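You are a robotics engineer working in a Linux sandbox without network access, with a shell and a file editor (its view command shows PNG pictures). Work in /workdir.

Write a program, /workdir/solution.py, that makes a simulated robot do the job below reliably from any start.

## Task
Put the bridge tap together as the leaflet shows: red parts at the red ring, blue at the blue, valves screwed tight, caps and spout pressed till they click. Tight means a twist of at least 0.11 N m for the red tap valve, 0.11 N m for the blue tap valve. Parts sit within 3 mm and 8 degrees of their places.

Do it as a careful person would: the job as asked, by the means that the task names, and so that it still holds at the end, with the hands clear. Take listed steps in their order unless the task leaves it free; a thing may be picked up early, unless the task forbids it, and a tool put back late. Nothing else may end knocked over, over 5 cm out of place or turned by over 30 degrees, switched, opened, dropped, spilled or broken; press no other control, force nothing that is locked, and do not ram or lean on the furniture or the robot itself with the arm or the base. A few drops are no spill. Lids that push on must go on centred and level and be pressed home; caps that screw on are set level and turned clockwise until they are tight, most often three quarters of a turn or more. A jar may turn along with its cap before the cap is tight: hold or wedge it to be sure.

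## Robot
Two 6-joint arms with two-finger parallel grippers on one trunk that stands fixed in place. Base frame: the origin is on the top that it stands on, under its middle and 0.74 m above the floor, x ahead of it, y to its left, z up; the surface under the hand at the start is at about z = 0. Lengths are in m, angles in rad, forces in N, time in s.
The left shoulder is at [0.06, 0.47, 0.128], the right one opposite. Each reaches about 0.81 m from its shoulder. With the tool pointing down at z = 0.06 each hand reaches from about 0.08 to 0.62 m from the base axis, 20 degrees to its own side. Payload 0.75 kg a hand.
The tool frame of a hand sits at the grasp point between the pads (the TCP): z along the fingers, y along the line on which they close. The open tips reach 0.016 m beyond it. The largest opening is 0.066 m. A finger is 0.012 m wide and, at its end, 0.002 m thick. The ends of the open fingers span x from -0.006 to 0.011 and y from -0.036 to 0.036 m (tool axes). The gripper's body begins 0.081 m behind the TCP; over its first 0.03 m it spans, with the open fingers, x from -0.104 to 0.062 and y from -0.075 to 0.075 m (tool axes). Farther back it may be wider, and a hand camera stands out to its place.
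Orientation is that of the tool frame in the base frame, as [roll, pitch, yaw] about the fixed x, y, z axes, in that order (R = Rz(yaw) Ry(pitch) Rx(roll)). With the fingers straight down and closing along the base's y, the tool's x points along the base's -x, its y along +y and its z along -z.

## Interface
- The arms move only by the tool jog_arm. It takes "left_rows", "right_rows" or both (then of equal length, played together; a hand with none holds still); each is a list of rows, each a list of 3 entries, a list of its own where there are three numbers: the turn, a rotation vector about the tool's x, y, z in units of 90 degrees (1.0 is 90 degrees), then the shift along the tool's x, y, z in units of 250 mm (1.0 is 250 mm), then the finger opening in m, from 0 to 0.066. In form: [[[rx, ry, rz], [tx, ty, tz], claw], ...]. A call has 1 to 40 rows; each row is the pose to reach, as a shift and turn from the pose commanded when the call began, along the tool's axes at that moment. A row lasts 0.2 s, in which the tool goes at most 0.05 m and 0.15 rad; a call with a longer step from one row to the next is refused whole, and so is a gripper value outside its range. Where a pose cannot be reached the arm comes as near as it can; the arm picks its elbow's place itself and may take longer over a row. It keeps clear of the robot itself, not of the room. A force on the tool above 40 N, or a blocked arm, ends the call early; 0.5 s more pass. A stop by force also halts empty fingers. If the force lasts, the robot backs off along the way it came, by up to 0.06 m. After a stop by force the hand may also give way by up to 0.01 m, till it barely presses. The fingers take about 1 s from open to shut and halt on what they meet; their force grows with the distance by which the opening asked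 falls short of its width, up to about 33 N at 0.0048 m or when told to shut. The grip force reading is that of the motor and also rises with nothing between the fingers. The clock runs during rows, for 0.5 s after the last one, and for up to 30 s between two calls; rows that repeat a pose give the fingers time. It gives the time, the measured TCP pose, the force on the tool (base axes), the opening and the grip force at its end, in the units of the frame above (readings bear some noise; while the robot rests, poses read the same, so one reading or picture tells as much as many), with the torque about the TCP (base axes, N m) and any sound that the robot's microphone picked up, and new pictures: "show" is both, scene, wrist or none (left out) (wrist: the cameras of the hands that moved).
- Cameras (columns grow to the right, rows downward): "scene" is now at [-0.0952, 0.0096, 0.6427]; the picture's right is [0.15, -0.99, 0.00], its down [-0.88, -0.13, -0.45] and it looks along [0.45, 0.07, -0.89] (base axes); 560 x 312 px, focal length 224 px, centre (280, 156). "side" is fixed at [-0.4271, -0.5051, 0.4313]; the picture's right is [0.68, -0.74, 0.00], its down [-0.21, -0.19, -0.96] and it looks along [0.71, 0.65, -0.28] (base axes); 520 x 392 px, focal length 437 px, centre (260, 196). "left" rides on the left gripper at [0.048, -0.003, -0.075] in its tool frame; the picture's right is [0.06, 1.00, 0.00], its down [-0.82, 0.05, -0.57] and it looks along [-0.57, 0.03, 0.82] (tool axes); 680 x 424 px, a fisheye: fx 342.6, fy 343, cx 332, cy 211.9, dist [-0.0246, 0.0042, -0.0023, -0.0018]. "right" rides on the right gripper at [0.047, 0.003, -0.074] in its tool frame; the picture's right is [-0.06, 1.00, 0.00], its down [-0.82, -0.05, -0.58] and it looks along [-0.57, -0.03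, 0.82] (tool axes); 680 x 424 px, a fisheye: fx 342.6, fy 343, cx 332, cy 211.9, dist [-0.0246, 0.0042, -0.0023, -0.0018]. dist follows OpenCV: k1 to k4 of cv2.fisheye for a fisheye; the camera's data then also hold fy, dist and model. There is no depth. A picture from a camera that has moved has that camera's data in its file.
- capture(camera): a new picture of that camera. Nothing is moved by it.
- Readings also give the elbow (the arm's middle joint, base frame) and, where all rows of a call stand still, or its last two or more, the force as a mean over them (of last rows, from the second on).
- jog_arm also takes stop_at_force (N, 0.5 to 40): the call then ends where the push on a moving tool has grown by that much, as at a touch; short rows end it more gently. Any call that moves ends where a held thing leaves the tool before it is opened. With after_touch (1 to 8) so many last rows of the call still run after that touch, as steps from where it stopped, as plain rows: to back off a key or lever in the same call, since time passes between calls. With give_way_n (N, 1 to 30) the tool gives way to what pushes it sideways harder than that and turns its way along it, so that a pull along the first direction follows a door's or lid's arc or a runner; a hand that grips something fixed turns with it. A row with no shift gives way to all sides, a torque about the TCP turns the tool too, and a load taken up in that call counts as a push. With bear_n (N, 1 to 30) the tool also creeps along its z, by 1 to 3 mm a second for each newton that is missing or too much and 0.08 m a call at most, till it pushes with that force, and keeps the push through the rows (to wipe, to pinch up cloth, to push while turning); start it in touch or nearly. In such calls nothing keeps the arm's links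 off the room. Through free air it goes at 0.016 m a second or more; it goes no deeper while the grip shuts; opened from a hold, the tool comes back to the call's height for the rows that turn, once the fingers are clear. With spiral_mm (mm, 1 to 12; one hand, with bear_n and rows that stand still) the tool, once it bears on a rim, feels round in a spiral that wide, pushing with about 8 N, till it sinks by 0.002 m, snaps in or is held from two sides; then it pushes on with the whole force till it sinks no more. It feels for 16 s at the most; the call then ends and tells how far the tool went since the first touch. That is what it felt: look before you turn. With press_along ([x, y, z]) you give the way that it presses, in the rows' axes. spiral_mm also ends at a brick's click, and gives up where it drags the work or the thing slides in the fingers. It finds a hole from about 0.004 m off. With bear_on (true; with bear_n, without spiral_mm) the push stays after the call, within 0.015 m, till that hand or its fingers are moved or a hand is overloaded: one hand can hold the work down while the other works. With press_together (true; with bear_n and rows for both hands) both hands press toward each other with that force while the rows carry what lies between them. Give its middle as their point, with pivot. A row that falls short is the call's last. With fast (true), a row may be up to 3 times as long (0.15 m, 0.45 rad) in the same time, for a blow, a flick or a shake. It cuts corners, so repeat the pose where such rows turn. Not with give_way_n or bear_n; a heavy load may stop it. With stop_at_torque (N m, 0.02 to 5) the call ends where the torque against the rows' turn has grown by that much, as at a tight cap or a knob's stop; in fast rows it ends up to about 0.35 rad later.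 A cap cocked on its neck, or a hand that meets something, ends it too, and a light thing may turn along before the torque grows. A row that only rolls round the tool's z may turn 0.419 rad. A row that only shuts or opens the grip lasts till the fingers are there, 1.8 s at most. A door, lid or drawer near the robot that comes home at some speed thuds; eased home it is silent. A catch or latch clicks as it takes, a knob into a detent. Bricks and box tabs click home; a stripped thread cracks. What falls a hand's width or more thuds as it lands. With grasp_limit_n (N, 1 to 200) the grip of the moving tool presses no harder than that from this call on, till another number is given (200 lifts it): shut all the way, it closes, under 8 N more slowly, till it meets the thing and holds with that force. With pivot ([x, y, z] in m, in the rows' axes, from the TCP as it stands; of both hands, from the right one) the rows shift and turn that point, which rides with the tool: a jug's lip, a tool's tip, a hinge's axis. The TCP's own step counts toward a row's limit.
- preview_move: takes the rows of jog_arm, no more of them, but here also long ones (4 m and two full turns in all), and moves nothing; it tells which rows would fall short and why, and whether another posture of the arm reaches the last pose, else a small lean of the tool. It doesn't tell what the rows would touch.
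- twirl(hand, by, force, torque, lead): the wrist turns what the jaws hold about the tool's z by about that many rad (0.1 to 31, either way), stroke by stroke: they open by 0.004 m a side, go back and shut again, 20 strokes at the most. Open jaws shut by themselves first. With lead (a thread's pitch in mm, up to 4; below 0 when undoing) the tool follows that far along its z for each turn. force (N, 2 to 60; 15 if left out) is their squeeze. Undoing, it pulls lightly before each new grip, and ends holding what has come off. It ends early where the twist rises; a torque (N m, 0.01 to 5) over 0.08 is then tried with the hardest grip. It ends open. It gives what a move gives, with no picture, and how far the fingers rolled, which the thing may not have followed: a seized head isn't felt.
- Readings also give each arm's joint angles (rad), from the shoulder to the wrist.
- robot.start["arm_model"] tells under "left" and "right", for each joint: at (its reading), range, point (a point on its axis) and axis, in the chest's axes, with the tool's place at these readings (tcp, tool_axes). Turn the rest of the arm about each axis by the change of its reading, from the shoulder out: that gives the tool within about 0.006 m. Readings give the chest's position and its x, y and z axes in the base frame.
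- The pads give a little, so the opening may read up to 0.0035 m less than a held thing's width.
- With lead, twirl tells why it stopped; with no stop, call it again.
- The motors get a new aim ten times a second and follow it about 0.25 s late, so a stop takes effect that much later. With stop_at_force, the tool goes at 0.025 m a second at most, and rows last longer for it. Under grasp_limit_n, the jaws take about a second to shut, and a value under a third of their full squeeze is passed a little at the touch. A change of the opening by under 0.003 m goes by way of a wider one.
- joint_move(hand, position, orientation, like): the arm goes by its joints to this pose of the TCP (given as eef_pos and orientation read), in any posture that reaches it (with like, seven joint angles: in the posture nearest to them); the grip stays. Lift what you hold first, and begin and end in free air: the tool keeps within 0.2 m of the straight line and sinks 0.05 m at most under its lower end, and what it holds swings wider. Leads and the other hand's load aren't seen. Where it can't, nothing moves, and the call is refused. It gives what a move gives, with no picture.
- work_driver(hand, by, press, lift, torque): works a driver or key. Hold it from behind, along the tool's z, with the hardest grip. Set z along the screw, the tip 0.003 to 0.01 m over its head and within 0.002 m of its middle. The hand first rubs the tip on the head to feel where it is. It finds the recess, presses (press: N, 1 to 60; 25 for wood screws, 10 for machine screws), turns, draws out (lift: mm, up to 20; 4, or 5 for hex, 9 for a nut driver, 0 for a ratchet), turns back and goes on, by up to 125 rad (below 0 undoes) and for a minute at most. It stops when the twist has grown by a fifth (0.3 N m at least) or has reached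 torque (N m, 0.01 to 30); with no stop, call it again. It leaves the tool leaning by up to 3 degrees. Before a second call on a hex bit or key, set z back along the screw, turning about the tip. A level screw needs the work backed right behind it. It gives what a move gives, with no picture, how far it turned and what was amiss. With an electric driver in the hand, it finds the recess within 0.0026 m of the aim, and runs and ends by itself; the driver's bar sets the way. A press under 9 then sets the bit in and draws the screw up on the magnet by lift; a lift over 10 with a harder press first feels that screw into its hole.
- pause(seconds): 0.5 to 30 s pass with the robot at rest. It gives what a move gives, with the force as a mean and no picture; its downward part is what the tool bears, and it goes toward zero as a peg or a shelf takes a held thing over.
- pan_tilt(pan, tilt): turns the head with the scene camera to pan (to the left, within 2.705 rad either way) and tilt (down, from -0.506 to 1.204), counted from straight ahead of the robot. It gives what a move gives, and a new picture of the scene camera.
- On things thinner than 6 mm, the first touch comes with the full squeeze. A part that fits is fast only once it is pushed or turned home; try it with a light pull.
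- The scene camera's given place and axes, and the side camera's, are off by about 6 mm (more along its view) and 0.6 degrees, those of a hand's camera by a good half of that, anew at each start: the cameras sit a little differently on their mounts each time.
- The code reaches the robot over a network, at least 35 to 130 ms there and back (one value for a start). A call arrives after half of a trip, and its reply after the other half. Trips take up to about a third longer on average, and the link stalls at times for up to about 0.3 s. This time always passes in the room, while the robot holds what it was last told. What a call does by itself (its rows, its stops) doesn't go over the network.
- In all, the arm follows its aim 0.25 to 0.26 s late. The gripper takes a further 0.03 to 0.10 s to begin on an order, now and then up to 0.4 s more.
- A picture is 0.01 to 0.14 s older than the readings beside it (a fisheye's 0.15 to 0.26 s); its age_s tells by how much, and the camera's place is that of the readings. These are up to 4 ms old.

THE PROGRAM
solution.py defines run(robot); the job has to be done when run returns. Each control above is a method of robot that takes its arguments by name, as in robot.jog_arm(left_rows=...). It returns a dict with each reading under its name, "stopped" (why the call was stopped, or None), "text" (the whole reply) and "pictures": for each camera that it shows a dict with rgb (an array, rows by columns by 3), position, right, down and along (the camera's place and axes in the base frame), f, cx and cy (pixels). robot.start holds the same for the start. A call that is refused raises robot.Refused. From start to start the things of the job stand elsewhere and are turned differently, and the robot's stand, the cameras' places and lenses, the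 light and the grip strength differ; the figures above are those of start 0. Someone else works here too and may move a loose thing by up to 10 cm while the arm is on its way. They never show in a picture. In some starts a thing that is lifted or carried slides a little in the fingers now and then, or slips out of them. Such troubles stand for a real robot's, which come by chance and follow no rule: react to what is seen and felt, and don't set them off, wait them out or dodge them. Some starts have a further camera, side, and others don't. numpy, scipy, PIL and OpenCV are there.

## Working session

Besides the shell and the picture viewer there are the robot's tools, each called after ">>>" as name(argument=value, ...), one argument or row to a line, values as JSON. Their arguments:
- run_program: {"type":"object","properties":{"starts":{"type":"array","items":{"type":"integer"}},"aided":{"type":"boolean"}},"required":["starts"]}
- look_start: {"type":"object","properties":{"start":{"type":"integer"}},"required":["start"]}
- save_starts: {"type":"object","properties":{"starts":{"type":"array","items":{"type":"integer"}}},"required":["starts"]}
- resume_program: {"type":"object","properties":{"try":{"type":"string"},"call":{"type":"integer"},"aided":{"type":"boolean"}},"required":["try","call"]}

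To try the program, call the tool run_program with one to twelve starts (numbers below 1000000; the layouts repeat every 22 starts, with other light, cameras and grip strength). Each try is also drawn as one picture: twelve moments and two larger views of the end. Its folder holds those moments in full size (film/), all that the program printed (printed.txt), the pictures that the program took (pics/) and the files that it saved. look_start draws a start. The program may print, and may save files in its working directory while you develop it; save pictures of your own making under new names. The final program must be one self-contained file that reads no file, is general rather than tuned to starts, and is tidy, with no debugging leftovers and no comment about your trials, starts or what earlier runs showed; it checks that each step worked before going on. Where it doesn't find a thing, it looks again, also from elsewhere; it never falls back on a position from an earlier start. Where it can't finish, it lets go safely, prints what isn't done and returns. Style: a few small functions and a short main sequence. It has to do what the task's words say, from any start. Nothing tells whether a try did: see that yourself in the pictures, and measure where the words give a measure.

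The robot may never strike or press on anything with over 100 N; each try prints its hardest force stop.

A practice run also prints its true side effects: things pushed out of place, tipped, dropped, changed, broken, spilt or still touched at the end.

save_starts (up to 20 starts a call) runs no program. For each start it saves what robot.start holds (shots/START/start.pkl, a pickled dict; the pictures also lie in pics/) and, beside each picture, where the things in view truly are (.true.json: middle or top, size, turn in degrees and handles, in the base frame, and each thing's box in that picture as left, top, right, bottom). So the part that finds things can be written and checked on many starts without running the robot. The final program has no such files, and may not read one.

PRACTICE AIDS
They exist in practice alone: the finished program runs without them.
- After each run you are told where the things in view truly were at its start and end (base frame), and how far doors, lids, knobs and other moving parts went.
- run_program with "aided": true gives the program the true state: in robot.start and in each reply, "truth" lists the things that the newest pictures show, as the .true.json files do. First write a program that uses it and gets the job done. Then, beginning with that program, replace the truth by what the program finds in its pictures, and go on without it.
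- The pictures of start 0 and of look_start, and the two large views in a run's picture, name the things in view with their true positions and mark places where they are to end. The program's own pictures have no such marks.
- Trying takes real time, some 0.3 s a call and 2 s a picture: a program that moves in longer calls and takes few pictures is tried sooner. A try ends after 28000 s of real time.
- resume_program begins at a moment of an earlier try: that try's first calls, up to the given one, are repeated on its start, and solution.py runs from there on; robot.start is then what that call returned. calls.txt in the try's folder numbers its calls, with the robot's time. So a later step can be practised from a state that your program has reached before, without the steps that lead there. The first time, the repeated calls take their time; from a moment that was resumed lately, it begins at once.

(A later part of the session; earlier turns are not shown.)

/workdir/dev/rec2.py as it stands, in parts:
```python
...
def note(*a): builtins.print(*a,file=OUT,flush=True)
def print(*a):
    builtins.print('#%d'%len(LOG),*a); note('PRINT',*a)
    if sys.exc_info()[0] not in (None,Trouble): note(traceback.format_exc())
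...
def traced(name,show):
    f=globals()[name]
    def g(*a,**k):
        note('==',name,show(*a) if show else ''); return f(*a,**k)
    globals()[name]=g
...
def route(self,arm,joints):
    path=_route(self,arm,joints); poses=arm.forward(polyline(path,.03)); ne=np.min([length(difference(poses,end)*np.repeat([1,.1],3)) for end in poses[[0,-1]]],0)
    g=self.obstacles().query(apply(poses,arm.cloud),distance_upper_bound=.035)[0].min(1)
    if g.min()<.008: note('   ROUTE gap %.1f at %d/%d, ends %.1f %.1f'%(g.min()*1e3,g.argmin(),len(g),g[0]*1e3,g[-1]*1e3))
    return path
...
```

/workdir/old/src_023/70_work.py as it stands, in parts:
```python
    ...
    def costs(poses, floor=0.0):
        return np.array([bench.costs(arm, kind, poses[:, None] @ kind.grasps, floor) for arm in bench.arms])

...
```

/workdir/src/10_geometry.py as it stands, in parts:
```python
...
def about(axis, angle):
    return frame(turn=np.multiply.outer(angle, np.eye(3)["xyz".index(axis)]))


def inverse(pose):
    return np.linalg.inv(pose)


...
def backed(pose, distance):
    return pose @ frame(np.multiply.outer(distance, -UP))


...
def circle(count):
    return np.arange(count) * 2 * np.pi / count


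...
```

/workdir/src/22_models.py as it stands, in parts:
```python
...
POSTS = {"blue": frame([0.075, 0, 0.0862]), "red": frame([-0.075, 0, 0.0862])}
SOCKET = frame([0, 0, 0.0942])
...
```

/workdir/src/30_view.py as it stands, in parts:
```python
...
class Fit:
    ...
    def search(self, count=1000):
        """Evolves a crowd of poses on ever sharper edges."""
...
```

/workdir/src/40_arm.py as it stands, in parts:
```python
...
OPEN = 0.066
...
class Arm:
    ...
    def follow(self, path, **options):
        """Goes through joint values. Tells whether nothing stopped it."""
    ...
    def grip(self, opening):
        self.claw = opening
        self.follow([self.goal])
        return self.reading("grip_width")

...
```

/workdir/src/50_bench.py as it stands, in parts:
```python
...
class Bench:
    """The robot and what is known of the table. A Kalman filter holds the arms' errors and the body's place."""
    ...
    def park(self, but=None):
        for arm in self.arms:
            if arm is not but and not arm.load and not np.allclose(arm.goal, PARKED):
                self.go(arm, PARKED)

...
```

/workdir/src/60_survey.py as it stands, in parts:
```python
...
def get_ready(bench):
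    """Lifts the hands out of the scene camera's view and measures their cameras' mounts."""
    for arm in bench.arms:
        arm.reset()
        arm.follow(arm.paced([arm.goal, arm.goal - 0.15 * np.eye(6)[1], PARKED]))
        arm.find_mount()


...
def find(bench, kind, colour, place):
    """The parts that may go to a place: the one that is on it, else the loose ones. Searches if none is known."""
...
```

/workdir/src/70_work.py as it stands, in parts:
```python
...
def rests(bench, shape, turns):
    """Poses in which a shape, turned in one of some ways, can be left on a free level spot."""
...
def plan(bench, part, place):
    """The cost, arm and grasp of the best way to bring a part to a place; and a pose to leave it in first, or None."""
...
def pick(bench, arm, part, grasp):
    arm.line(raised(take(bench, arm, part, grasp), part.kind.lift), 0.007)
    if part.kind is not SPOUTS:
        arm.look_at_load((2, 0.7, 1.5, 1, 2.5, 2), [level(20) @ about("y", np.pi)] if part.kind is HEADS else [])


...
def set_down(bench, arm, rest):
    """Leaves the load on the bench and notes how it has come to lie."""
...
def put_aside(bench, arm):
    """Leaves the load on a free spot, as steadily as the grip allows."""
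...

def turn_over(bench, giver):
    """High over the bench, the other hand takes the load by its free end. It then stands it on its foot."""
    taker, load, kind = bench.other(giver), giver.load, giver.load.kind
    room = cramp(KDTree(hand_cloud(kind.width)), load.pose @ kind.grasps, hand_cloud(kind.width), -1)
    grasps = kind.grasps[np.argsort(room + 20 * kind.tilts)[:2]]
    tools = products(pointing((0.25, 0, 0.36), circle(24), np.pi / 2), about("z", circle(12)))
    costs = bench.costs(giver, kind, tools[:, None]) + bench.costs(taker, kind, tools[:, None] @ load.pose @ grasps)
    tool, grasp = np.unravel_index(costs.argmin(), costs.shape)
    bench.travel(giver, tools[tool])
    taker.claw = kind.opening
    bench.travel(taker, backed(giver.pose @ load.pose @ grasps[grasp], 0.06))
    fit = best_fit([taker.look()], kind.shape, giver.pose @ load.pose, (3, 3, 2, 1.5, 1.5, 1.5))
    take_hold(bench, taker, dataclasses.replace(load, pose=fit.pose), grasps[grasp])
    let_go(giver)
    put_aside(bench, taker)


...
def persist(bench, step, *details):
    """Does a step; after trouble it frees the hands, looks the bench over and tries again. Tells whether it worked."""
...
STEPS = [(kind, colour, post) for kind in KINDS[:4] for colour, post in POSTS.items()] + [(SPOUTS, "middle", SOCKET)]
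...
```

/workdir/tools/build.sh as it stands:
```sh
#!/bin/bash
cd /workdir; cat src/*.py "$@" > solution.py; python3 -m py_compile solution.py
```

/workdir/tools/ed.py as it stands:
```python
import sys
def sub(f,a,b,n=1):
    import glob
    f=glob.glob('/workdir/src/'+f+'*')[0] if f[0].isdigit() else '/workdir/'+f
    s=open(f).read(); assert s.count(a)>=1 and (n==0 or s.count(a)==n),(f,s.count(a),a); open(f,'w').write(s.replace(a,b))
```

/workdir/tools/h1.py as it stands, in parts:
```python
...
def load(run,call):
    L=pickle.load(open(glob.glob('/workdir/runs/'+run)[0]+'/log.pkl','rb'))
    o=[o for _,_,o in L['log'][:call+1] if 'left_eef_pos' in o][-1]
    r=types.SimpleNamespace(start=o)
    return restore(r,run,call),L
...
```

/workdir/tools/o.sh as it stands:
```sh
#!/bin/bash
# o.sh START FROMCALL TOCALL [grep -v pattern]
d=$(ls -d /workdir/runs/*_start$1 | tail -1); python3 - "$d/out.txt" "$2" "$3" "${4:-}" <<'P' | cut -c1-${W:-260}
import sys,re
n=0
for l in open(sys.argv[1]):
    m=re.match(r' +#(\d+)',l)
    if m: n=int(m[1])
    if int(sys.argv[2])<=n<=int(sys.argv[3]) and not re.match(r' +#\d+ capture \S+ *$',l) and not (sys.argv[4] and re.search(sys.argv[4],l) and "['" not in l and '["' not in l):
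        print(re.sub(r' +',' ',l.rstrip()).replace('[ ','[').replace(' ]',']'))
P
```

>>> resume_program(
  try="049_start175",
  call=589,
)

```text
start 175: the program ran to its end; ended at 1783 s after 139 calls; force stops 0; side effects: none; picture: runs/051_start175/film.png
truly, at the start (base frame, m): bridge tap body middle [0.249, -0.028, 0.047], turned 80.0 degrees; valve shroud middle [0.406, 0.064, 0.013], turned 141.0 degrees; cross head middle [0.333, 0.428, 0.01], turned 37.0 degrees; valve shroud middle [0.05, 0.191, 0.013], turned -130.0 degrees; cross head middle [0.202, 0.376, 0.019], turned 87.0 degrees; red tap valve middle [0.452, 0.325, 0.05], turned -67.0 degrees; red index cap middle [0.168, -0.219, 0.017], turned -37.0 degrees; blue tap valve middle [0.425, 0.127, 0.041], turned 119.0 degrees; blue index cap middle [0.319, -0.224, 0.017], turned 57.0 degrees; swan neck spout middle [0.327, -0.36, 0.102], turned -89.0 degrees; bridge tap leaflet middle [0.588, -0.089, 0.133], turned -96.0 degrees; bridge tap parts board middle [0.325, 0.275, 0.021], turned -90.0 degrees; bridge tap parts board middle [0.285, -0.321, 0.05], turned -89.0 degrees
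truly, at the end (base frame, m): bridge tap body middle [0.248, -0.028, 0.047], turned 80.0 degrees; valve shroud middle [0.234, -0.103, 0.099], turned 82.0 degrees; cross head middle [0.262, 0.046, 0.122], turned -11.0 degrees; valve shroud middle [0.261, 0.046, 0.099], turned -123.0 degrees; cross head middle [0.235, -0.102, 0.122], turned 169.0 degrees; red tap valve middle [0.235, -0.102, 0.099], turned -136.0 degrees; red index cap middle [0.168, -0.219, 0.017], turned -37.0 degrees; blue tap valve middle [0.262, 0.046, 0.099], turned 142.0 degrees; blue index cap middle [0.319, -0.224, 0.017], turned 57.0 degrees; swan neck spout middle [0.328, -0.36, 0.102], turned -89.0 degrees; bridge tap parts board middle [0.285, -0.32, 0.05], turned -89.0 degrees; bridge tap parts board middle [0.325, 0.275, 0.021], turned -90.0 degrees; brown spares box left lid wing middle [0.439, -0.709, 0.002], turned to 0.0 degrees (shut 90.0, open 0.0); brown spares box tuck flap middle [0.56, -0.618, 0.002], turned to -0.0 degrees (shut 90.0, open 0.0)
truly, parts that move: brown spares box left lid wing turns from 90 (shut) to 0 (open) degrees: 0 at the start, 0 to 0 on the way, 0 at the end; brown spares box tuck flap turns from 90 (shut) to 0 (open) degrees: -0 at the start, -0 to -0 on the way, -0 at the end; brown spares box lid turns from 90 (shut) to 0 (open) degrees: -0 at the start, -0 to -0 on the way, -0 at the end
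#30 Trouble: the right hand was held up.
#43 Trouble: the right hand was held up.
#56 Trouble: the right hand was held up.
#68 Trouble: the right hand was held up.
```

```bash
cd /workdir; W=330 tools/o.sh 175 24 31; echo ...; grep -E 'take_hold right|PLAN' runs/051_start175/out.txt | cut -c1-130; grep -o 'out of reach.*' runs/051_start175/out.txt | cut -c1-220; echo; W=200 tools/o.sh 175 78 104 'fit measure'
```

```text
 #24 t1405 r 18 [135.9 -180.6 131.3] lag [-0.2 0.4 0.] F [-1.3 -8.1 -2.2] Tz 0.03 w66.0
 RECOG R7 R8 red h16 cap [173.1 -218.2 10.3] lean 0.0@-160 yaw 0.4 q0.54 |CAP 1 q0.57 e4634 |CAP 1 q0.57 e4465 |CAP 82 q0.52 e2711 |CAP 92 q0.41 e2119
 PLAN cost 36.2 right False cpu 4
== take_hold right cross head [194. -361.7 8.7] lean 0.0@-78 yaw -5.8 grasp z22 az-180 tilt0
 #26 t1419 r 32 [191.8 -362.1 81.4] lag [0.3 -0.7 0.7] F [0.4 1.1 4.7] Tz 0.02 w42.8
 fit take_hold HEAD R9 q0.36 [191.7 -362.2 10.1] lean 0.1@-163 yaw -6.4 chg [-2.2 -0.6 1.4] [0. -0.1 -0.6]
 #28 t1421 r 5 [190.6 -362.2 58.1] lag [1.4 -0.2 1.] F [1.1 0.1 5.5] Tz 0.06 w42.8
 #29 t1422 r 6 [189.4 -362.1 48.6] lag [0.1 -0.1 16.5] F [0.1 -0.3 3.5] Tz 0.04 w42.8 ["right hand out of reach, approached as far as the arm can: row 3 (row 3: the arm would meet the robot's body; short by 0.01 m and 0.0 rad)"]
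PRINT Trouble: the right hand was held up.
== recover
 #30 t1424 r 1 [189.5 -360.7 48.8] lag [0.2 1.4 0.1] F [1.4 1.2 -1.5] Tz 0.02 w58.1
 #31 t1426 r 8 [189.4 -360. 98.7] lag [0.3 1. -0.1] F [0.1 0.3 -6.4] Tz 0.07 w58.8
== survey
...
   PLAN cost 36.2 right False cpu 4
== take_hold right cross head [ 194.  -361.7    8.7] lean 0.0@-78 yaw -5.8 grasp z22 az-180 tilt0
   PLAN cost 43.0 right False cpu 7
== take_hold right cross head [ 192.6 -362.5    9.3] lean 0.0@-114 yaw -5.3 grasp z22 az-180 tilt0
   PLAN cost 48.8 right False cpu 7
== take_hold right cross head [ 193.4 -363.4    9.3] lean 0.0@-106 yaw -4.9 grasp z22 az-180 tilt0
   PLAN cost 51.1 right False cpu 6
== take_hold right cross head [ 191.1 -363.4    7.4] lean 0.0@-146 yaw -5.8 grasp z23 az90 tilt10
   PLAN cost 51.6 right False cpu 6
== take_hold right cross head [ 191.  -363.8    8.6] lean 0.0@-79 yaw -5.3 grasp z23 az-90 tilt10
   PLAN cost 11.6 right False cpu 0
== take_hold right cross head [100.4 161.5   1. ] lean 0.0@92 yaw 58.6 grasp z23 az0 tilt20
out of reach, approached as far as the arm can: row 3 (row 3: the arm would meet the robot's body; short by 0.01 m and 0.0 rad)"]
out of reach, approached as far as the arm can: row 3 (row 3: the arm would meet the robot's body; short by 0.01 m and 0.0 rad)"]
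out of reach, approached as far as the arm can: row 3 (row 3: the arm would meet the robot's body; short by 0.011 m and 0.0 rad)"]
out of reach, approached as far as the arm can: row 4 (row 4: the arm would meet the robot's body; short by 0.003 m and 0.0 rad)"]

 fit take_hold HEAD R21 q0.33 [190.9 -363.3 8.6] lean 0.1@-109 yaw -4.7 chg [-0.1 0.5 0.] [0.1 -0. 0.6]
 #79 t1632 r 5 [191.8 -358.9 56.5] lag [0.6 0.5 0.6] F [0.2 1.3 4.5] Tz -0.09 w42.8
 #80 t1634 r 6 [190.3 -362.4 31.6] lag [-0.5 1.4 0.4] F [-0.2 1.1 8.7] Tz -0.06 w42.8
 #81 t1635 r 1 [190.6 -362.3 31.4] lag [-0.2 1.5 0.2] F [1.2 2. 9.8] Tz -0.17 w23.1
 #82 t1637 r 10 [191.3 -363.1 73.] lag [0.5 0.8 -0.2] F [0.5 0.4 -8.3] Tz 0.1 w23.1
 fit look_at_load HEAD R22 q0.32 [191.4 -361.4 49.7] lean 0.7@-84 yaw -4.9 chg [2. 0.4 0.2] [0.1 0.8 0.8]
 fit look_at_load HEAD R22 q0.36 [191.1 -362.6 54.] lean 7.6@89 yaw -6.8 chg [2. 0.1 -4.] [-0.4 -7.4 2.9]
 fit look_at_load HEAD R22 q0.35 [190.2 -362.8 53.6] lean 8.3@72 yaw -7.7 chg [1.5 -0. -13.6] [2.1 -8. 3.2]
 fit look_at_load HEAD R22 q0.30 [189.7 -372.2 36.7] lean 5.0@79 yaw -4.0 chg [-6.9 -0.2 -5.2] [0.4 -4.8 -0.2]
 fit look_at_load HEAD R22 q0.45 [190.9 -361.6 73.] lean 179.3@118 yaw 173.9 chg [1.4 -0.1 -3.] [0.5 0.7 2.]
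== turn_over
 ROUTE gap 6.4 at 0/104, ends 6.4 inf
 #84 t1654 r 23 [249. -0.4 356.9] lag [-1. -0.4 -3.1] F [-9. -7.6 -2.8] Tz -0.22 w22.8
 #85 t1661 l 27 [200. 64.5 367.8] lag [0.7 0.5 0.4] F [0. -7.4 3.4] Tz 0.37 w42.8
 fit turn_over HEAD L3 q0.41 [251.3 0.6 359.] lean 83.2@127 yaw -147.2 chg [-3.3 0.1 -0.2] [0.5 1.2 -0.6]
 fit turn_over HEAD L3 q0.43 [250.5 1.2 358.7] lean 82.4@126 yaw -148.5 chg [-2.9 -0.3 0.7] [0. 0.4 -2.5]
== take_hold left cross head [251.3 0.6 359.] lean 83.2@127 yaw -147.2 grasp z22 az0 tilt0
 #87 t1663 l 4 [206.3 57.3 366.7] lag [-0.5 0.5 0.4] F [-3. 7. -1.7] Tz 0.29 w42.8
 fit take_hold HEAD L4 q0.43 [251.5 1.1 359.1] lean 83.3@128 yaw -146.2 chg [0.1 0.4 0.] [-0. -0.1 1.]
 #89 t1664 l 5 [219.4 37.2 362.8] lag [-1.8 0.3 -0.5] F [-2.2 7.4 -2.4] Tz -0.06 w42.8
 #90 t1666 l 6 [237.2 17.2 362.1] lag [0.9 0. 1.7] F [-2.7 4.1 -0.2] Tz 0.38 w42.8
 #91 t1668 l 1 [236.2 16.3 361.3] lag [-0.1 -0.9 0.8] F [-1.8 4.5 0.3] Tz 0.1 w23.5
 #92 t1668 r 1 [251.3 -0.4 359.3] lag [1.3 -0.4 -0.7] F [-2.5 -1. 0.6] Tz -0.14 w38.8
 #93 t1671 r 8 [275.9 -43.2 359.2] lag [-0.4 0.4 -0.4] F [8.4 9.2 0.7] Tz -0.25 w38.8
== set_down
 #94 t1676 r 17 [317.2 -469.8 301.7] lag [-0.5 0.9 0.] F [8.5 -0.3 3.2] Tz 0.01 w38.8
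 #95 t1680 l 19 [97.9 159.1 54.6] lag [-0.7 1.5 -1.8] F [-0.8 3.1 1.1] Tz -0.04 w23.1
 #96 t1682 l 7 [97.5 158.1 37.6] lag [-1.2 0.4 0.1] F [-0.3 -1.4 5.] Tz -0.01 w23.1
 #97 t1684 l 5 [97.6 158.8 34.8] lag [-1.1 1.2 0.3] F [-0.6 2. 3.6] Tz -0.05 w23.1
 #98 t1686 l 5 [97.8 158. 32.5] lag [-0.9 0.3 1.] F [-0.6 -1.2 4.2] Tz -0.04 w23.1
 #99 t1687 l 5 [97.9 157.8 28.7] lag [-0.8 0.2 0.3] F [1.1 -0.7 4.8] Tz -0.04 w23.1
 #100 t1688 l 4 [98.2 157.7 25.7] lag [-0.5 0.1 0.2] F [-1. -1. 4.] Tz -0.07 w23.1
 #101 t1690 l 4 [98. 158.1 23.8] lag [-0.8 0.5 1.3] F [0.4 1.3 8.2] Tz -0.09 w23.1
 #102 t1692 l 5 [98.1 157.7 23.7] lag [-0.7 -0. 4.2] F [-0.3 4.5 19.7] Tz -0.08 w23.1
 #103 t1692 l 1 [98.2 158.1 20.] lag [-0.5 0.3 0.5] F [0.5 -0.8 3.8] Tz -0.04 w39.1
 #104 t1695 l 8 [98. 156.4 71.5] lag [-0.3 -1.8 1.5] F [-0.3 -2.2 -7.] Tz 0.02 w39.1
== examine
```

```bash
cd /workdir/tools; export PYTHONPATH=.:$PYTHONPATH OMP_NUM_THREADS=1; python3 - <<'E'
from ed import sub
sub('40','effort += 12 * np.exp(','effort += 24 * np.exp(')
sub('70','for bench.failures in range(8):','for bench.failures in range(12):')
E
cd ..; python3 - <<'E'
import re
s=open('src/70_work.py').read(); f=s[s.index('def turn_over'):s.index('    put_aside(bench, taker)')]
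f=f.replace('def turn_over','def dev_flip').replace('20 * kind.tilts','20 * (np.pi - kind.tilts)')
f+='''    poses=rests(bench,kind.shape,about('z',circle(12))@about('y',np.pi)); costs=bench.costs(taker,kind,poses@inverse(taker.load.pose),.005)
    set_down(bench,taker,poses[np.argmin(costs+3*bench.random.random(len(costs)))])
'''
open('dev/x33.py','w').write('MAXCALLS=1100\n'+f+'''
traced('turn_over',None); traced('dev_flip',None)
def spoil(b,kind,colour):
    if b.failures: return
    _,part,arm,grasp,_=plan(b,find(b,kind,colour,SOCKET)[0],POSTS[colour]); pick(b,arm,part,grasp); dev_flip(b,arm)
def main(robot):
    b=Bench(robot); get_ready(b)
    for i,step in enumerate(STEPS[:8]):
        if i in (2,4,6,7): persist(b,spoil,*step[:2])
        if not persist(b,install,*step): break
    b.park()
''')
E
tools/build.sh dev/rec2.py dev/x33.py
```

```text
(no output)
```

>>> run_program(
  starts=[176,178,180,183],
  aided=true,
)

```text
start 176: the program ran to its end; ended at 1650 s after 684 calls; force stops 0; side effects: none; picture: runs/052_start176/film.png
truly, at the start (base frame, m): bridge tap body middle [0.146, 0.053, 0.047], turned -87.0 degrees; valve shroud middle [0.224, 0.405, 0.022], turned -171.0 degrees; cross head middle [0.395, 0.165, 0.01], turned -121.0 degrees; valve shroud middle [0.309, 0.101, 0.013], turned 78.0 degrees; cross head middle [0.239, 0.546, 0.01], turned 67.0 degrees; red tap valve middle [0.463, 0.338, 0.05], turned 130.0 degrees; red index cap middle [0.273, -0.093, 0.008], turned 113.0 degrees; blue tap valve middle [0.324, 0.258, 0.05], turned 72.0 degrees; blue index cap middle [0.346, -0.204, 0.017], turned 106.0 degrees; swan neck spout middle [0.325, -0.292, 0.102], turned -87.0 degrees; bridge tap parts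 board middle [0.325, 0.375, 0.021], turned -90.0 degrees; bridge tap parts board middle [0.281, -0.254, 0.05], turned -87.0 degrees; bridge tap leaflet middle [0.607, 0.0, 0.133], turned -90.0 degrees
truly, at the end (base frame, m): bridge tap body middle [0.145, 0.054, 0.047], turned -87.0 degrees; valve shroud middle [0.14, 0.128, 0.099], turned -179.0 degrees; cross head middle [0.149, -0.022, 0.122], turned -177.0 degrees; valve shroud middle [0.149, -0.022, 0.099], turned -16.0 degrees; cross head middle [0.14, 0.128, 0.122], turned 0.0 degrees; red tap valve middle [0.141, 0.129, 0.099], turned 135.0 degrees; red index cap middle [0.141, 0.129, 0.14], turned -136.0 degrees; blue tap valve middle [0.149, -0.021, 0.099], turned 62.0 degrees; blue index cap middle [0.149, -0.021, 0.14], turned 83.0 degrees; swan neck spout middle [0.325, -0.292, 0.102], turned -87.0 degrees; bridge tap parts board middle [0.325, 0.375, 0.021], turned -90.0 degrees; brown spares box left lid wing middle [0.439, -0.609, 0.002], turned to 0.0 degrees (shut 90.0, open 0.0); bridge tap parts board middle [0.281, -0.254, 0.05], turned -87.0 degrees; brown spares box tuck flap middle [0.56, -0.518, 0.002], turned to -0.0 degrees (shut 90.0, open 0.0); brown spares box left back ear middle [0.425, -0.708, 0.002], turned to 0.0 degrees (shut 90.0, open 0.0); brown spares box lid middle [0.56, -0.611, 0.002], turned to -0.0 degrees (shut 90.0, open 0.0)
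truly, parts that move: brown spares box left lid wing turns from 90 (shut) to 0 (open) degrees: 0 at the start, 0 to 0 on the way, 0 at the end; brown spares box tuck flap turns from 90 (shut) to 0 (open) degrees: -0 at the start, -0 to -0 on the way, -0 at the end; brown spares box lid turns from 90 (shut) to 0 (open) degrees: -0 at the start, -0 to -0 on the way, -0 at the end; brown spares box left back ear turns from 90 (shut) to 0 (open) degrees: 0 at the start, 0 to 0 on the way, 0 at the end; brown spares box left inner wall turns from 90 (shut) to 0 (open) degrees: 0 at the start, 0 to 0 on the way, 0 at the end; brown spares box left wall top turns from 90 (shut) to 0 (open) degrees: 0 at the start, 0 to 0 on the way, 0 at the end
#601 Trouble: the fingers did not close well on the cap.

start 178: the program ran to its end; ended at 1521 s after 677 calls; force stops 0; side effects: none; picture: runs/052_start178/film.png
truly, at the start (base frame, m): bridge tap body middle [0.278, -0.064, 0.047], turned -24.0 degrees; valve shroud middle [0.387, 0.389, 0.022], turned -14.0 degrees; cross head middle [0.195, 0.296, 0.019], turned 119.0 degrees; valve shroud middle [0.22, 0.383, 0.022], turned 16.0 degrees; cross head middle [0.558, 0.324, 0.01], turned -26.0 degrees; red tap valve middle [0.473, 0.216, 0.05], turned 40.0 degrees; red index cap middle [0.256, -0.309, 0.017], turned -169.0 degrees; blue tap valve middle [0.425, 0.128, 0.041], turned 41.0 degrees; blue index cap middle [0.331, -0.239, 0.017], turned 148.0 degrees; swan neck spout middle [0.367, -0.375, 0.102], turned -90.0 degrees; bridge tap parts board middle [0.325, 0.275, 0.021], turned -90.0 degrees; bridge tap parts board middle [0.325, -0.335, 0.05], turned -90.0 degrees; bridge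 tap leaflet middle [0.606, -0.061, 0.133], turned -84.0 degrees
truly, at the end (base frame, m): bridge tap body middle [0.276, -0.068, 0.047], turned -25.0 degrees; valve shroud middle [0.208, -0.036, 0.099], turned -27.0 degrees; cross head middle [0.343, -0.1, 0.122], turned 156.0 degrees; valve shroud middle [0.344, -0.099, 0.099], turned 117.0 degrees; cross head middle [0.208, -0.037, 0.122], turned -114.0 degrees; red tap valve middle [0.208, -0.036, 0.099], turned 15.0 degrees; red index cap middle [0.208, -0.036, 0.14], turned 59.0 degrees; blue tap valve middle [0.344, -0.1, 0.099], turned 16.0 degrees; blue index cap middle [0.344, -0.1, 0.14], turned 44.0 degrees; swan neck spout middle [0.367, -0.375, 0.102], turned -90.0 degrees; bridge tap parts board middle [0.325, -0.335, 0.05], turned -90.0 degrees; bridge tap parts board middle [0.325, 0.275, 0.021], turned -90.0 degrees; brown spares box left lid wing middle [0.439, -0.709, 0.002], turned to 0.0 degrees (shut 90.0, open 0.0); brown spares box tuck flap middle [0.56, -0.618, 0.002], turned to -0.0 degrees (shut 90.0, open 0.0)
truly, parts that move: brown spares box left lid wing turns from 90 (shut) to 0 (open) degrees: 0 at the start, 0 to 0 on the way, 0 at the end; brown spares box tuck flap turns from 90 (shut) to 0 (open) degrees: -0 at the start, -0 to -0 on the way, -0 at the end; brown spares box lid turns from 90 (shut) to 0 (open) degrees: -0 at the start, -0 to -0 on the way, -0 at the end

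start 180: the program ran to its end; ended at 1502 s after 653 calls; force stops 0; side effects: none; picture: runs/052_start180/film.png
truly, at the start (base frame, m): bridge tap body middle [0.275, -0.027, 0.047], turned -140.0 degrees; valve shroud middle [0.347, 0.3, 0.022], turned 61.0 degrees; cross head middle [0.514, 0.408, 0.01], turned 90.0 degrees; valve shroud middle [0.34, 0.187, 0.022], turned -15.0 degrees; cross head middle [0.163, 0.266, 0.014], turned -65.0 degrees; red tap valve middle [0.45, 0.255, 0.05], turned 88.0 degrees; red index cap middle [0.262, -0.218, 0.017], turned -66.0 degrees; blue tap valve middle [0.504, 0.214, 0.041], turned 36.0 degrees; blue index cap middle [0.36, -0.306, 0.017], turned 68.0 degrees; swan neck spout middle [0.338, -0.372, 0.102], turned -86.0 degrees; bridge tap parts board middle [0.325, 0.275, 0.021], turned -90.0 degrees; bridge tap leaflet middle [0.614, -0.061, 0.133], turned -81.0 degrees; bridge tap parts board middle [0.294, -0.334, 0.05], turned -86.0 degrees
truly, at the end (base frame, m): bridge tap body middle [0.274, -0.027, 0.047], turned -139.0 degrees; valve shroud middle [0.33, 0.021, 0.099], turned 28.0 degrees; cross head middle [0.33, 0.022, 0.122], turned 41.0 degrees; valve shroud middle [0.216, -0.077, 0.099], turned 10.0 degrees; cross head middle [0.217, -0.076, 0.122], turned 41.0 degrees; red tap valve middle [0.33, 0.022, 0.099], turned 24.0 degrees; red index cap middle [0.33, 0.022, 0.14], turned 81.0 degrees; blue tap valve middle [0.217, -0.076, 0.099], turned -33.0 degrees; blue index cap middle [0.217, -0.076, 0.14], turned -27.0 degrees; swan neck spout middle [0.338, -0.372, 0.102], turned -86.0 degrees; bridge tap parts board middle [0.294, -0.335, 0.05], turned -86.0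 degrees; bridge tap parts board middle [0.325, 0.275, 0.021], turned -90.0 degrees; brown spares box left lid wing middle [0.439, -0.709, 0.002], turned to 0.0 degrees (shut 90.0, open 0.0); brown spares box tuck flap middle [0.56, -0.618, 0.002], turned to -0.0 degrees (shut 90.0, open 0.0); brown spares box lid middle [0.56, -0.711, 0.002], turned to -0.0 degrees (shut 90.0, open 0.0)
truly, parts that move: brown spares box left lid wing turns from 90 (shut) to 0 (open) degrees: 0 at the start, 0 to 0 on the way, 0 at the end; brown spares box tuck flap turns from 90 (shut) to 0 (open) degrees: -0 at the start, -0 to -0 on the way, -0 at the end; brown spares box lid turns from 90 (shut) to 0 (open) degrees: -0 at the start, -0 to -0 on the way, -0 at the end

start 183: the program ran to its end; ended at 1658 s after 745 calls; force stops 0; side effects: none; picture: runs/052_start183/film.png
truly, at the start (base frame, m): bridge tap body middle [0.213, 0.03, 0.047], turned 117.0 degrees; valve shroud middle [0.221, 0.482, 0.013], turned -63.0 degrees; cross head middle [0.293, 0.392, 0.019], turned -153.0 degrees; valve shroud middle [0.086, 0.282, 0.013], turned -162.0 degrees; cross head middle [0.505, 0.342, 0.01], turned 80.0 degrees; red tap valve middle [0.377, 0.429, 0.05], turned 36.0 degrees; red index cap middle [0.196, -0.354, 0.017], turned 122.0 degrees; blue tap valve middle [0.369, 0.259, 0.053], turned -14.0 degrees; blue index cap middle [0.352, -0.296, 0.017], turned 10.0 degrees; swan neck spout middle [0.339, -0.341, 0.102], turned -79.0 degrees; bridge tap parts board middle [0.29, -0.31, 0.05], turned -79.0 degrees; bridge tap parts board middle [0.325, 0.325, 0.021], turned -90.0 degrees; bridge tap leaflet middle [0.618, -0.026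, 0.133], turned -95.0 degrees
truly, at the end (base frame, m): bridge tap body middle [0.213, 0.03, 0.047], turned 117.0 degrees; valve shroud middle [0.248, -0.038, 0.099], turned 33.0 degrees; cross head middle [0.178, 0.096, 0.122], turned -153.0 degrees; valve shroud middle [0.179, 0.095, 0.099], turned 31.0 degrees; cross head middle [0.247, -0.037, 0.122], turned -63.0 degrees; red tap valve middle [0.248, -0.037, 0.099], turned 13.0 degrees; red index cap middle [0.248, -0.037, 0.14], turned -147.0 degrees; blue tap valve middle [0.179, 0.096, 0.099], turned -50.0 degrees; blue index cap middle [0.179, 0.096, 0.14], turned 86.0 degrees; swan neck spout middle [0.339, -0.341, 0.102], turned -79.0 degrees; bridge tap parts board middle [0.325, 0.325, 0.021], turned -90.0 degrees; bridge tap parts board middle [0.29, -0.31, 0.05], turned -79.0 degrees; brown spares box left lid wing middle [0.439, -0.659, 0.002], turned to 0.0 degrees (shut 90.0, open 0.0); brown spares box tuck flap middle [0.56, -0.568, 0.002], turned to -0.0 degrees (shut 90.0, open 0.0); brown spares box left back ear middle [0.425, -0.758, 0.002], turned to 0.0 degrees (shut 90.0, open 0.0); brown spares box lid middle [0.56, -0.661, 0.002], turned to -0.0 degrees (shut 90.0, open 0.0)
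truly, parts that move: brown spares box left lid wing turns from 90 (shut) to 0 (open) degrees: 0 at the start, 0 to 0 on the way, 0 at the end; brown spares box tuck flap turns from 90 (shut) to 0 (open) degrees: -0 at the start, -0 to -0 on the way, -0 at the end; brown spares box left back ear turns from 90 (shut) to 0 (open) degrees: 0 at the start, 0 to 0 on the way, 0 at the end; brown spares box lid turns from 90 (shut) to 0 (open) degrees: -0 at the start, -0 to -0 on the way, -0 at the end
```

```bash
cd /workdir; python3 - <<'E'
import re,glob
for d in sorted(glob.glob('runs/052*')):
    print(d); st=None
    for l in open(d+'/out.txt'):
        l=re.sub(r' +',' ',l.strip())
        if l.startswith(('== dev_flip','== turn_over')): st=l[3:7]; out=[st]; n=0
        elif st and re.match(r'fit (dev_flip|turn_over)',l) and n==0: n=1; out+=[l.split()[2],l.split()[4],re.search(r'chg (\[.*?\])',l)[1]]
        elif st and l.startswith('RECOG'):
            m=re.search(r'lean (\S+?)@.*tilt (\S+)',l); print('  ',*out,'-> seen',m and m[1],'true',m and m[2]); st=None
        elif st and l.startswith('PRINT'): print('  ',*out,l); st=None
        if 'heard' in l and not re.search('snap|click',l): print('  ',l[-80:])
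E
W=220 tools/o.sh 176 594 604
```

```text
runs/052_start176
   dev_ SHROUD q0.53 [ 1.5 2.3 -0.4] -> seen 179.9 true 180
   turn SHROUD q0.55 [ 6.6 -3.3 1.2] -> seen 0.0 true 0
   dev_ HEAD q0.51 [ 5.8 3.4 -1.5] -> seen 0.0 true 180
   turn HEAD q0.29 [12.3 -1.1 -0.3] -> seen 0.0 true 0
   dev_ CAP q0.47 [-2.7 1.3 -1.8] -> seen 179.2 true 180
   turn CAP q0.49 [0.4 5.8 0.5] -> seen 0.0 true 0
   dev_ CAP q0.48 [ 5.9 1.5 -1.7] -> seen 177.8 true 180
   turn CAP q0.48 [-0.4 -1.5 1.5] PRINT Trouble: the fingers did not close well on the cap.
   turn CAP q0.55 [ 0.4 -2.9 0.7] -> seen 0.0 true 0
runs/052_start178
   dev_ SHROUD q0.61 [-0.6 -1.2 2.2] -> seen 179.4 true 180
   turn SHROUD q0.62 [ 3.5 -6.1 1.6] -> seen 0.0 true 0
   dev_ HEAD q0.52 [-1.9 -2.2 -0.5] -> seen 0.0 true 180
   turn HEAD q0.50 [-1.6 -5.8 -0.7] -> seen 0.0 true 0
   dev_ CAP q0.47 [-4.4 0.6 -1.4] -> seen 177.9 true 180
   turn CAP q0.46 [-3.4 1.2 0.8] -> seen 0.0 true 0
   dev_ CAP q0.45 [-4.6 1.9 -1.5] -> seen None true None
   turn CAP q0.39 [-3.6 1.1 0. ] -> seen 0.0 true 0
runs/052_start180
   dev_ SHROUD q0.53 [ 2.5 -1.6 -0.2] -> seen 179.0 true 180
   turn SHROUD q0.53 [ 2. 3.6 -0.3] -> seen 0.0 true 0
   dev_ HEAD q0.47 [-4.1 -1.6 -0.6] -> seen 0.0 true 180
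   turn HEAD q0.49 [ 0.9 -5.3 -0.4] -> seen 0.0 true 0
   dev_ CAP q0.59 [5.2 1.1 0.1] -> seen None true None
   turn CAP q0.50 [ 2.9 5.1 -0.4] -> seen 0.0 true 0
   dev_ CAP q0.53 [ 2.7 -4.3 -0.8] -> seen 177.8 true 180
   turn CAP q0.42 [3.7 2. 0.5] -> seen 0.0 true 0
runs/052_start183
   dev_ SHROUD q0.53 [-1.9 1.7 -1.4] -> seen 179.3 true 180
   turn SHROUD q0.52 [1.2 2.2 1.4] -> seen 0.0 true 0
   dev_ HEAD q0.52 [ 0.9 1.4 -0.1] -> seen 0.0 true 180
   turn HEAD q0.49 [ 4.4 -2.6 0.8] -> seen 0.0 true 0
   dev_ CAP q0.50 [-5. 3.1 -1.8] -> seen 178.8 true 180
   turn CAP q0.54 [-0.8 -0.4 -0.8] -> seen 0.0 true 0
   dev_ CAP q0.40 [-4.7 4.4 -1.9] -> seen 178.9 true 180
   turn CAP q0.47 [ 1.3 0.4 -0.8] -> seen 0.0 true 0
 #594 t1427 l 29 [184.4 52.7 356.1] lag [0.4 -0.5 -2.8] F [-0.4 1.1 2.2] Tz 0.33 w37.0
 fit turn_over CAP L75 q0.48 [241.6 -0.7 361.5] lean 89.8@137 yaw 47.2 chg [-0.4 -1.5 1.5] [0.2 -0.3 -0.] TRUE d[0. 4.5 -0.4] yaw -133.0 tilt 90 z 0.352
 fit turn_over CAP L75 q0.68 [239.7 2. 362.3] lean 88.5@138 yaw 46.3 chg [0.6 -1.6 4.8] [1.4 0.3 0.] TRUE d[-1.9 7.1 0.6] yaw -133.0 tilt 90 z 0.352
== take_hold left cap [239.7 2. 362.3] lean 88.5@138 yaw 46.3 grasp z20 az-195 tilt0
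 #596 t1429 l 4 [185.7 47. 360.5] lag [-0.9 -1.4 -1.5] F [1.2 8.3 -2.9] Tz -0.09 w37.0
 fit take_hold CAP L76 q0.66 [239.1 2.5 363.4] lean 88.5@138 yaw 46.5 chg [-0.6 0.4 1.] [-0. -0. 0.2] TRUE d[-2.6 7.5 0.6] yaw -133.0 tilt 90 z 0.353
 #598 t1430 l 5 [203.4 31.2 361.] lag [-1. -0.8 -1.4] F [-1.5 7.8 -2.3] Tz 0.05 w37.0
 #599 t1432 l 6 [222. 15.8 361.] lag [-1. 0.5 -0.7] F [-2.7 8.4 -1.5] Tz 0.31 w37.0
 #600 t1434 l 1 [222.2 14.9 362.1] lag [-0.8 -0.4 0.4] F [-1.1 8.9 -1.5] Tz 0.1 w0.0
PRINT Trouble: the fingers did not close well on the cap.
== recover
 #601 t1435 l 1 [223.7 15.5 362.9] lag [0.7 0.2 1.1] F [-1.2 4.6 0.6] Tz 0.21 w15.8
 #602 t1437 l 8 [186.6 47.4 363.] lag [0.2 -1.4 -1.1] F [-0.1 -10.3 1.1] Tz -0.31 w15.8
== set_down
 #603 t1444 l 29 [316.7 468.3 304.7] lag [-0.5 -0.5 -0.5] F [1.7 -0.5 -4.9] Tz 0.03 w15.8
 #604 t1449 r 20 [378.8 -11.8 52.2] lag [-1. -1.1 -2.] F [-1. -1.5 4.4] Tz 0.0 w17.5
```

```bash
cd /workdir; for r in 178 180; do grep -n -E 'RECOG|== (dev_flip|turn_over|survey|look_around)' runs/052_start$r/out.txt | sed -n '/dev_flip/,$p' | grep -E 'red|blue|None|surv|look' | sed 's/  */ /g' | cut -c1-250; done; grep -A1 'turn_over HEAD' runs/052_start176/out.txt | sed 's/  */ /g' | cut -c1-200
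```

```text
772: RECOG L53 L54 blue h12 cap [103.1 185.7 15.7] lean 177.9@-35 yaw 179.8 q0.69 TRUE d[1.2 0.5 0.1] yaw 64.0 tilt 180 z 0.0 |CAP 177 q0.69 e6093 |CAP 177 q0.68 e5995 |CAP 81 q0.56 e3386 |CAP 84 q0.54 e3084
815: RECOG R48 R49 blue h16 cap [ 277. -247.4 9. ] lean 0.0@174 yaw 0.2 q0.76 TRUE d[ 1.1 0.5 -0.4] yaw 56.0 tilt 0 z 0.009 |CAP 0 q0.77 e10749 |CAP 0 q0.77 e10727 |CAP 83 q0.57 e4178 |CAP 89 q0.46 e3824
897: RECOG L59 L60 red h12 cap [106.4 152.8 15.5] lean 178.1@-34 yaw -179.8 q0.60 |CAP 178 q0.60 e4836 |CAP 178 q0.60 e4830 |CAP 82 q0.55 e3102 |CAP 142 q0.45 e2520
940: RECOG R59 R60 red h14 cap [ 277.3 -248.4 8.2] lean 0.0@-179 yaw -0.2 q0.61 TRUE d[ 2.4 0.6 -1.2] yaw 69.0 tilt 0 z 0.009 |CAP 1 q0.64 e6098 |CAP 1 q0.63 e6021 |CAP 83 q0.55 e3202 |CAP 85 q0.55 e2979
740: RECOG L66 L67 blue h16 cap [413.2 467.2 17.6] lean 179.0@130 yaw -179.5 q0.62 |CAP 179 q0.62 e5427 |CAP 179 q0.61 e5364 |CAP 142 q0.39 e2517 |CAP 141 q0.41 e2478
784: RECOG R32 R33 blue h16 cap [ 312.3 -285.4 9. ] lean 0.0@148 yaw 0.2 q0.56 TRUE d[ 5.3 1.5 -0.4] yaw -53.0 tilt 0 z 0.009 |CAP 2 q0.61 e7294 |CAP 2 q0.61 e7182 |CAP 86 q0.50 e3709 |CAP 88 q0.40 e3182
867: RECOG L72 L73 red h16 cap [100.6 158.7 17.6] lean 177.8@-24 yaw -179.9 q0.59 TRUE d[1.8 1.5 2. ] yaw -54.0 tilt 180 z 0.0 |CAP 177 q0.59 e4770 |CAP 177 q0.57 e4668 |CAP 82 q0.54 e3230 |CAP 82 q0.45 e2449
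910: RECOG R43 R44 red h16 cap [ 277.4 -249.5 8.7] lean 0.0@137 yaw -0.1 q0.53 TRUE d[ 5.4 2.5 -0.7] yaw 173.0 tilt 0 z 0.009 |CAP 1 q0.56 e5398 |CAP 1 q0.56 e5348 |CAP 86 q0.52 e3005 |CAP 85 q0.49 e2750
 fit turn_over HEAD L53 q0.29 [253.8 0.5 364.8] lean 89.5@45 yaw -45.9 chg [12.3 -1.1 -0.3] [-0.1 0.9 -0.1] TRUE d[5.9 7.6 5.9] yaw 156.0 tilt 83 z 0.322
 fit turn_over HEAD L53 q0.49 [251.9 -3.6 361.8] lean 84.4@42 yaw -58.6 chg [10.7 1.8 -4.5] [-0.3 6.9 -5. ] TRUE d[4.3 3. 3.8] yaw 156.0 tilt 83 z 0.322
== take_hold left cross head [251.9 -3.6 361.8] lean 84.4@42 yaw -58.6 grasp z22 az90 tilt0
```

```bash
cd /workdir/tools; export PYTHONPATH=.:$PYTHONPATH OMP_NUM_THREADS=1; python3 - <<'E'
from ed import sub
sub('70','giver.pose @ load.pose, (3, 3, 2, 1.5, 1.5, 1.5))','giver.pose @ load.pose, (4, 4, 2, 2, 2, 2))')
sub('70','dataclasses.replace(load, pose=fit.pose), grasps[grasp])','dataclasses.replace(load, pose=fit.pose), backed(grasps[grasp], -0.003))')
E
cd ..; cat > dev/x34.py <<'E'
MAXCALLS=1100
traced('turn_over',None)
DROP={}; RND=np.random.default_rng()
_go=Bench.go
def go(self,arm,joints):
    if arm.load and DROP.pop(arm.load.kind,0):
        path=self.route(arm,joints); arm.follow(path[:1+int(RND.uniform(0,.65)*len(path))]); note('== DROP',arm.load.kind.name); arm.grip(OPEN); arm.grip(OPEN); arm.grip(0)
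    _go(self,arm,joints)
Bench.go=go
def main(robot):
    b=Bench(robot); get_ready(b)
    for i,step in enumerate(STEPS[:8]):
        if i in (1,3,4,5,6): DROP[step[0]]=1
        if not persist(b,install,*step): break
    b.park()
E
tools/build.sh dev/rec2.py dev/x34.py
```

```text
(no output)
```

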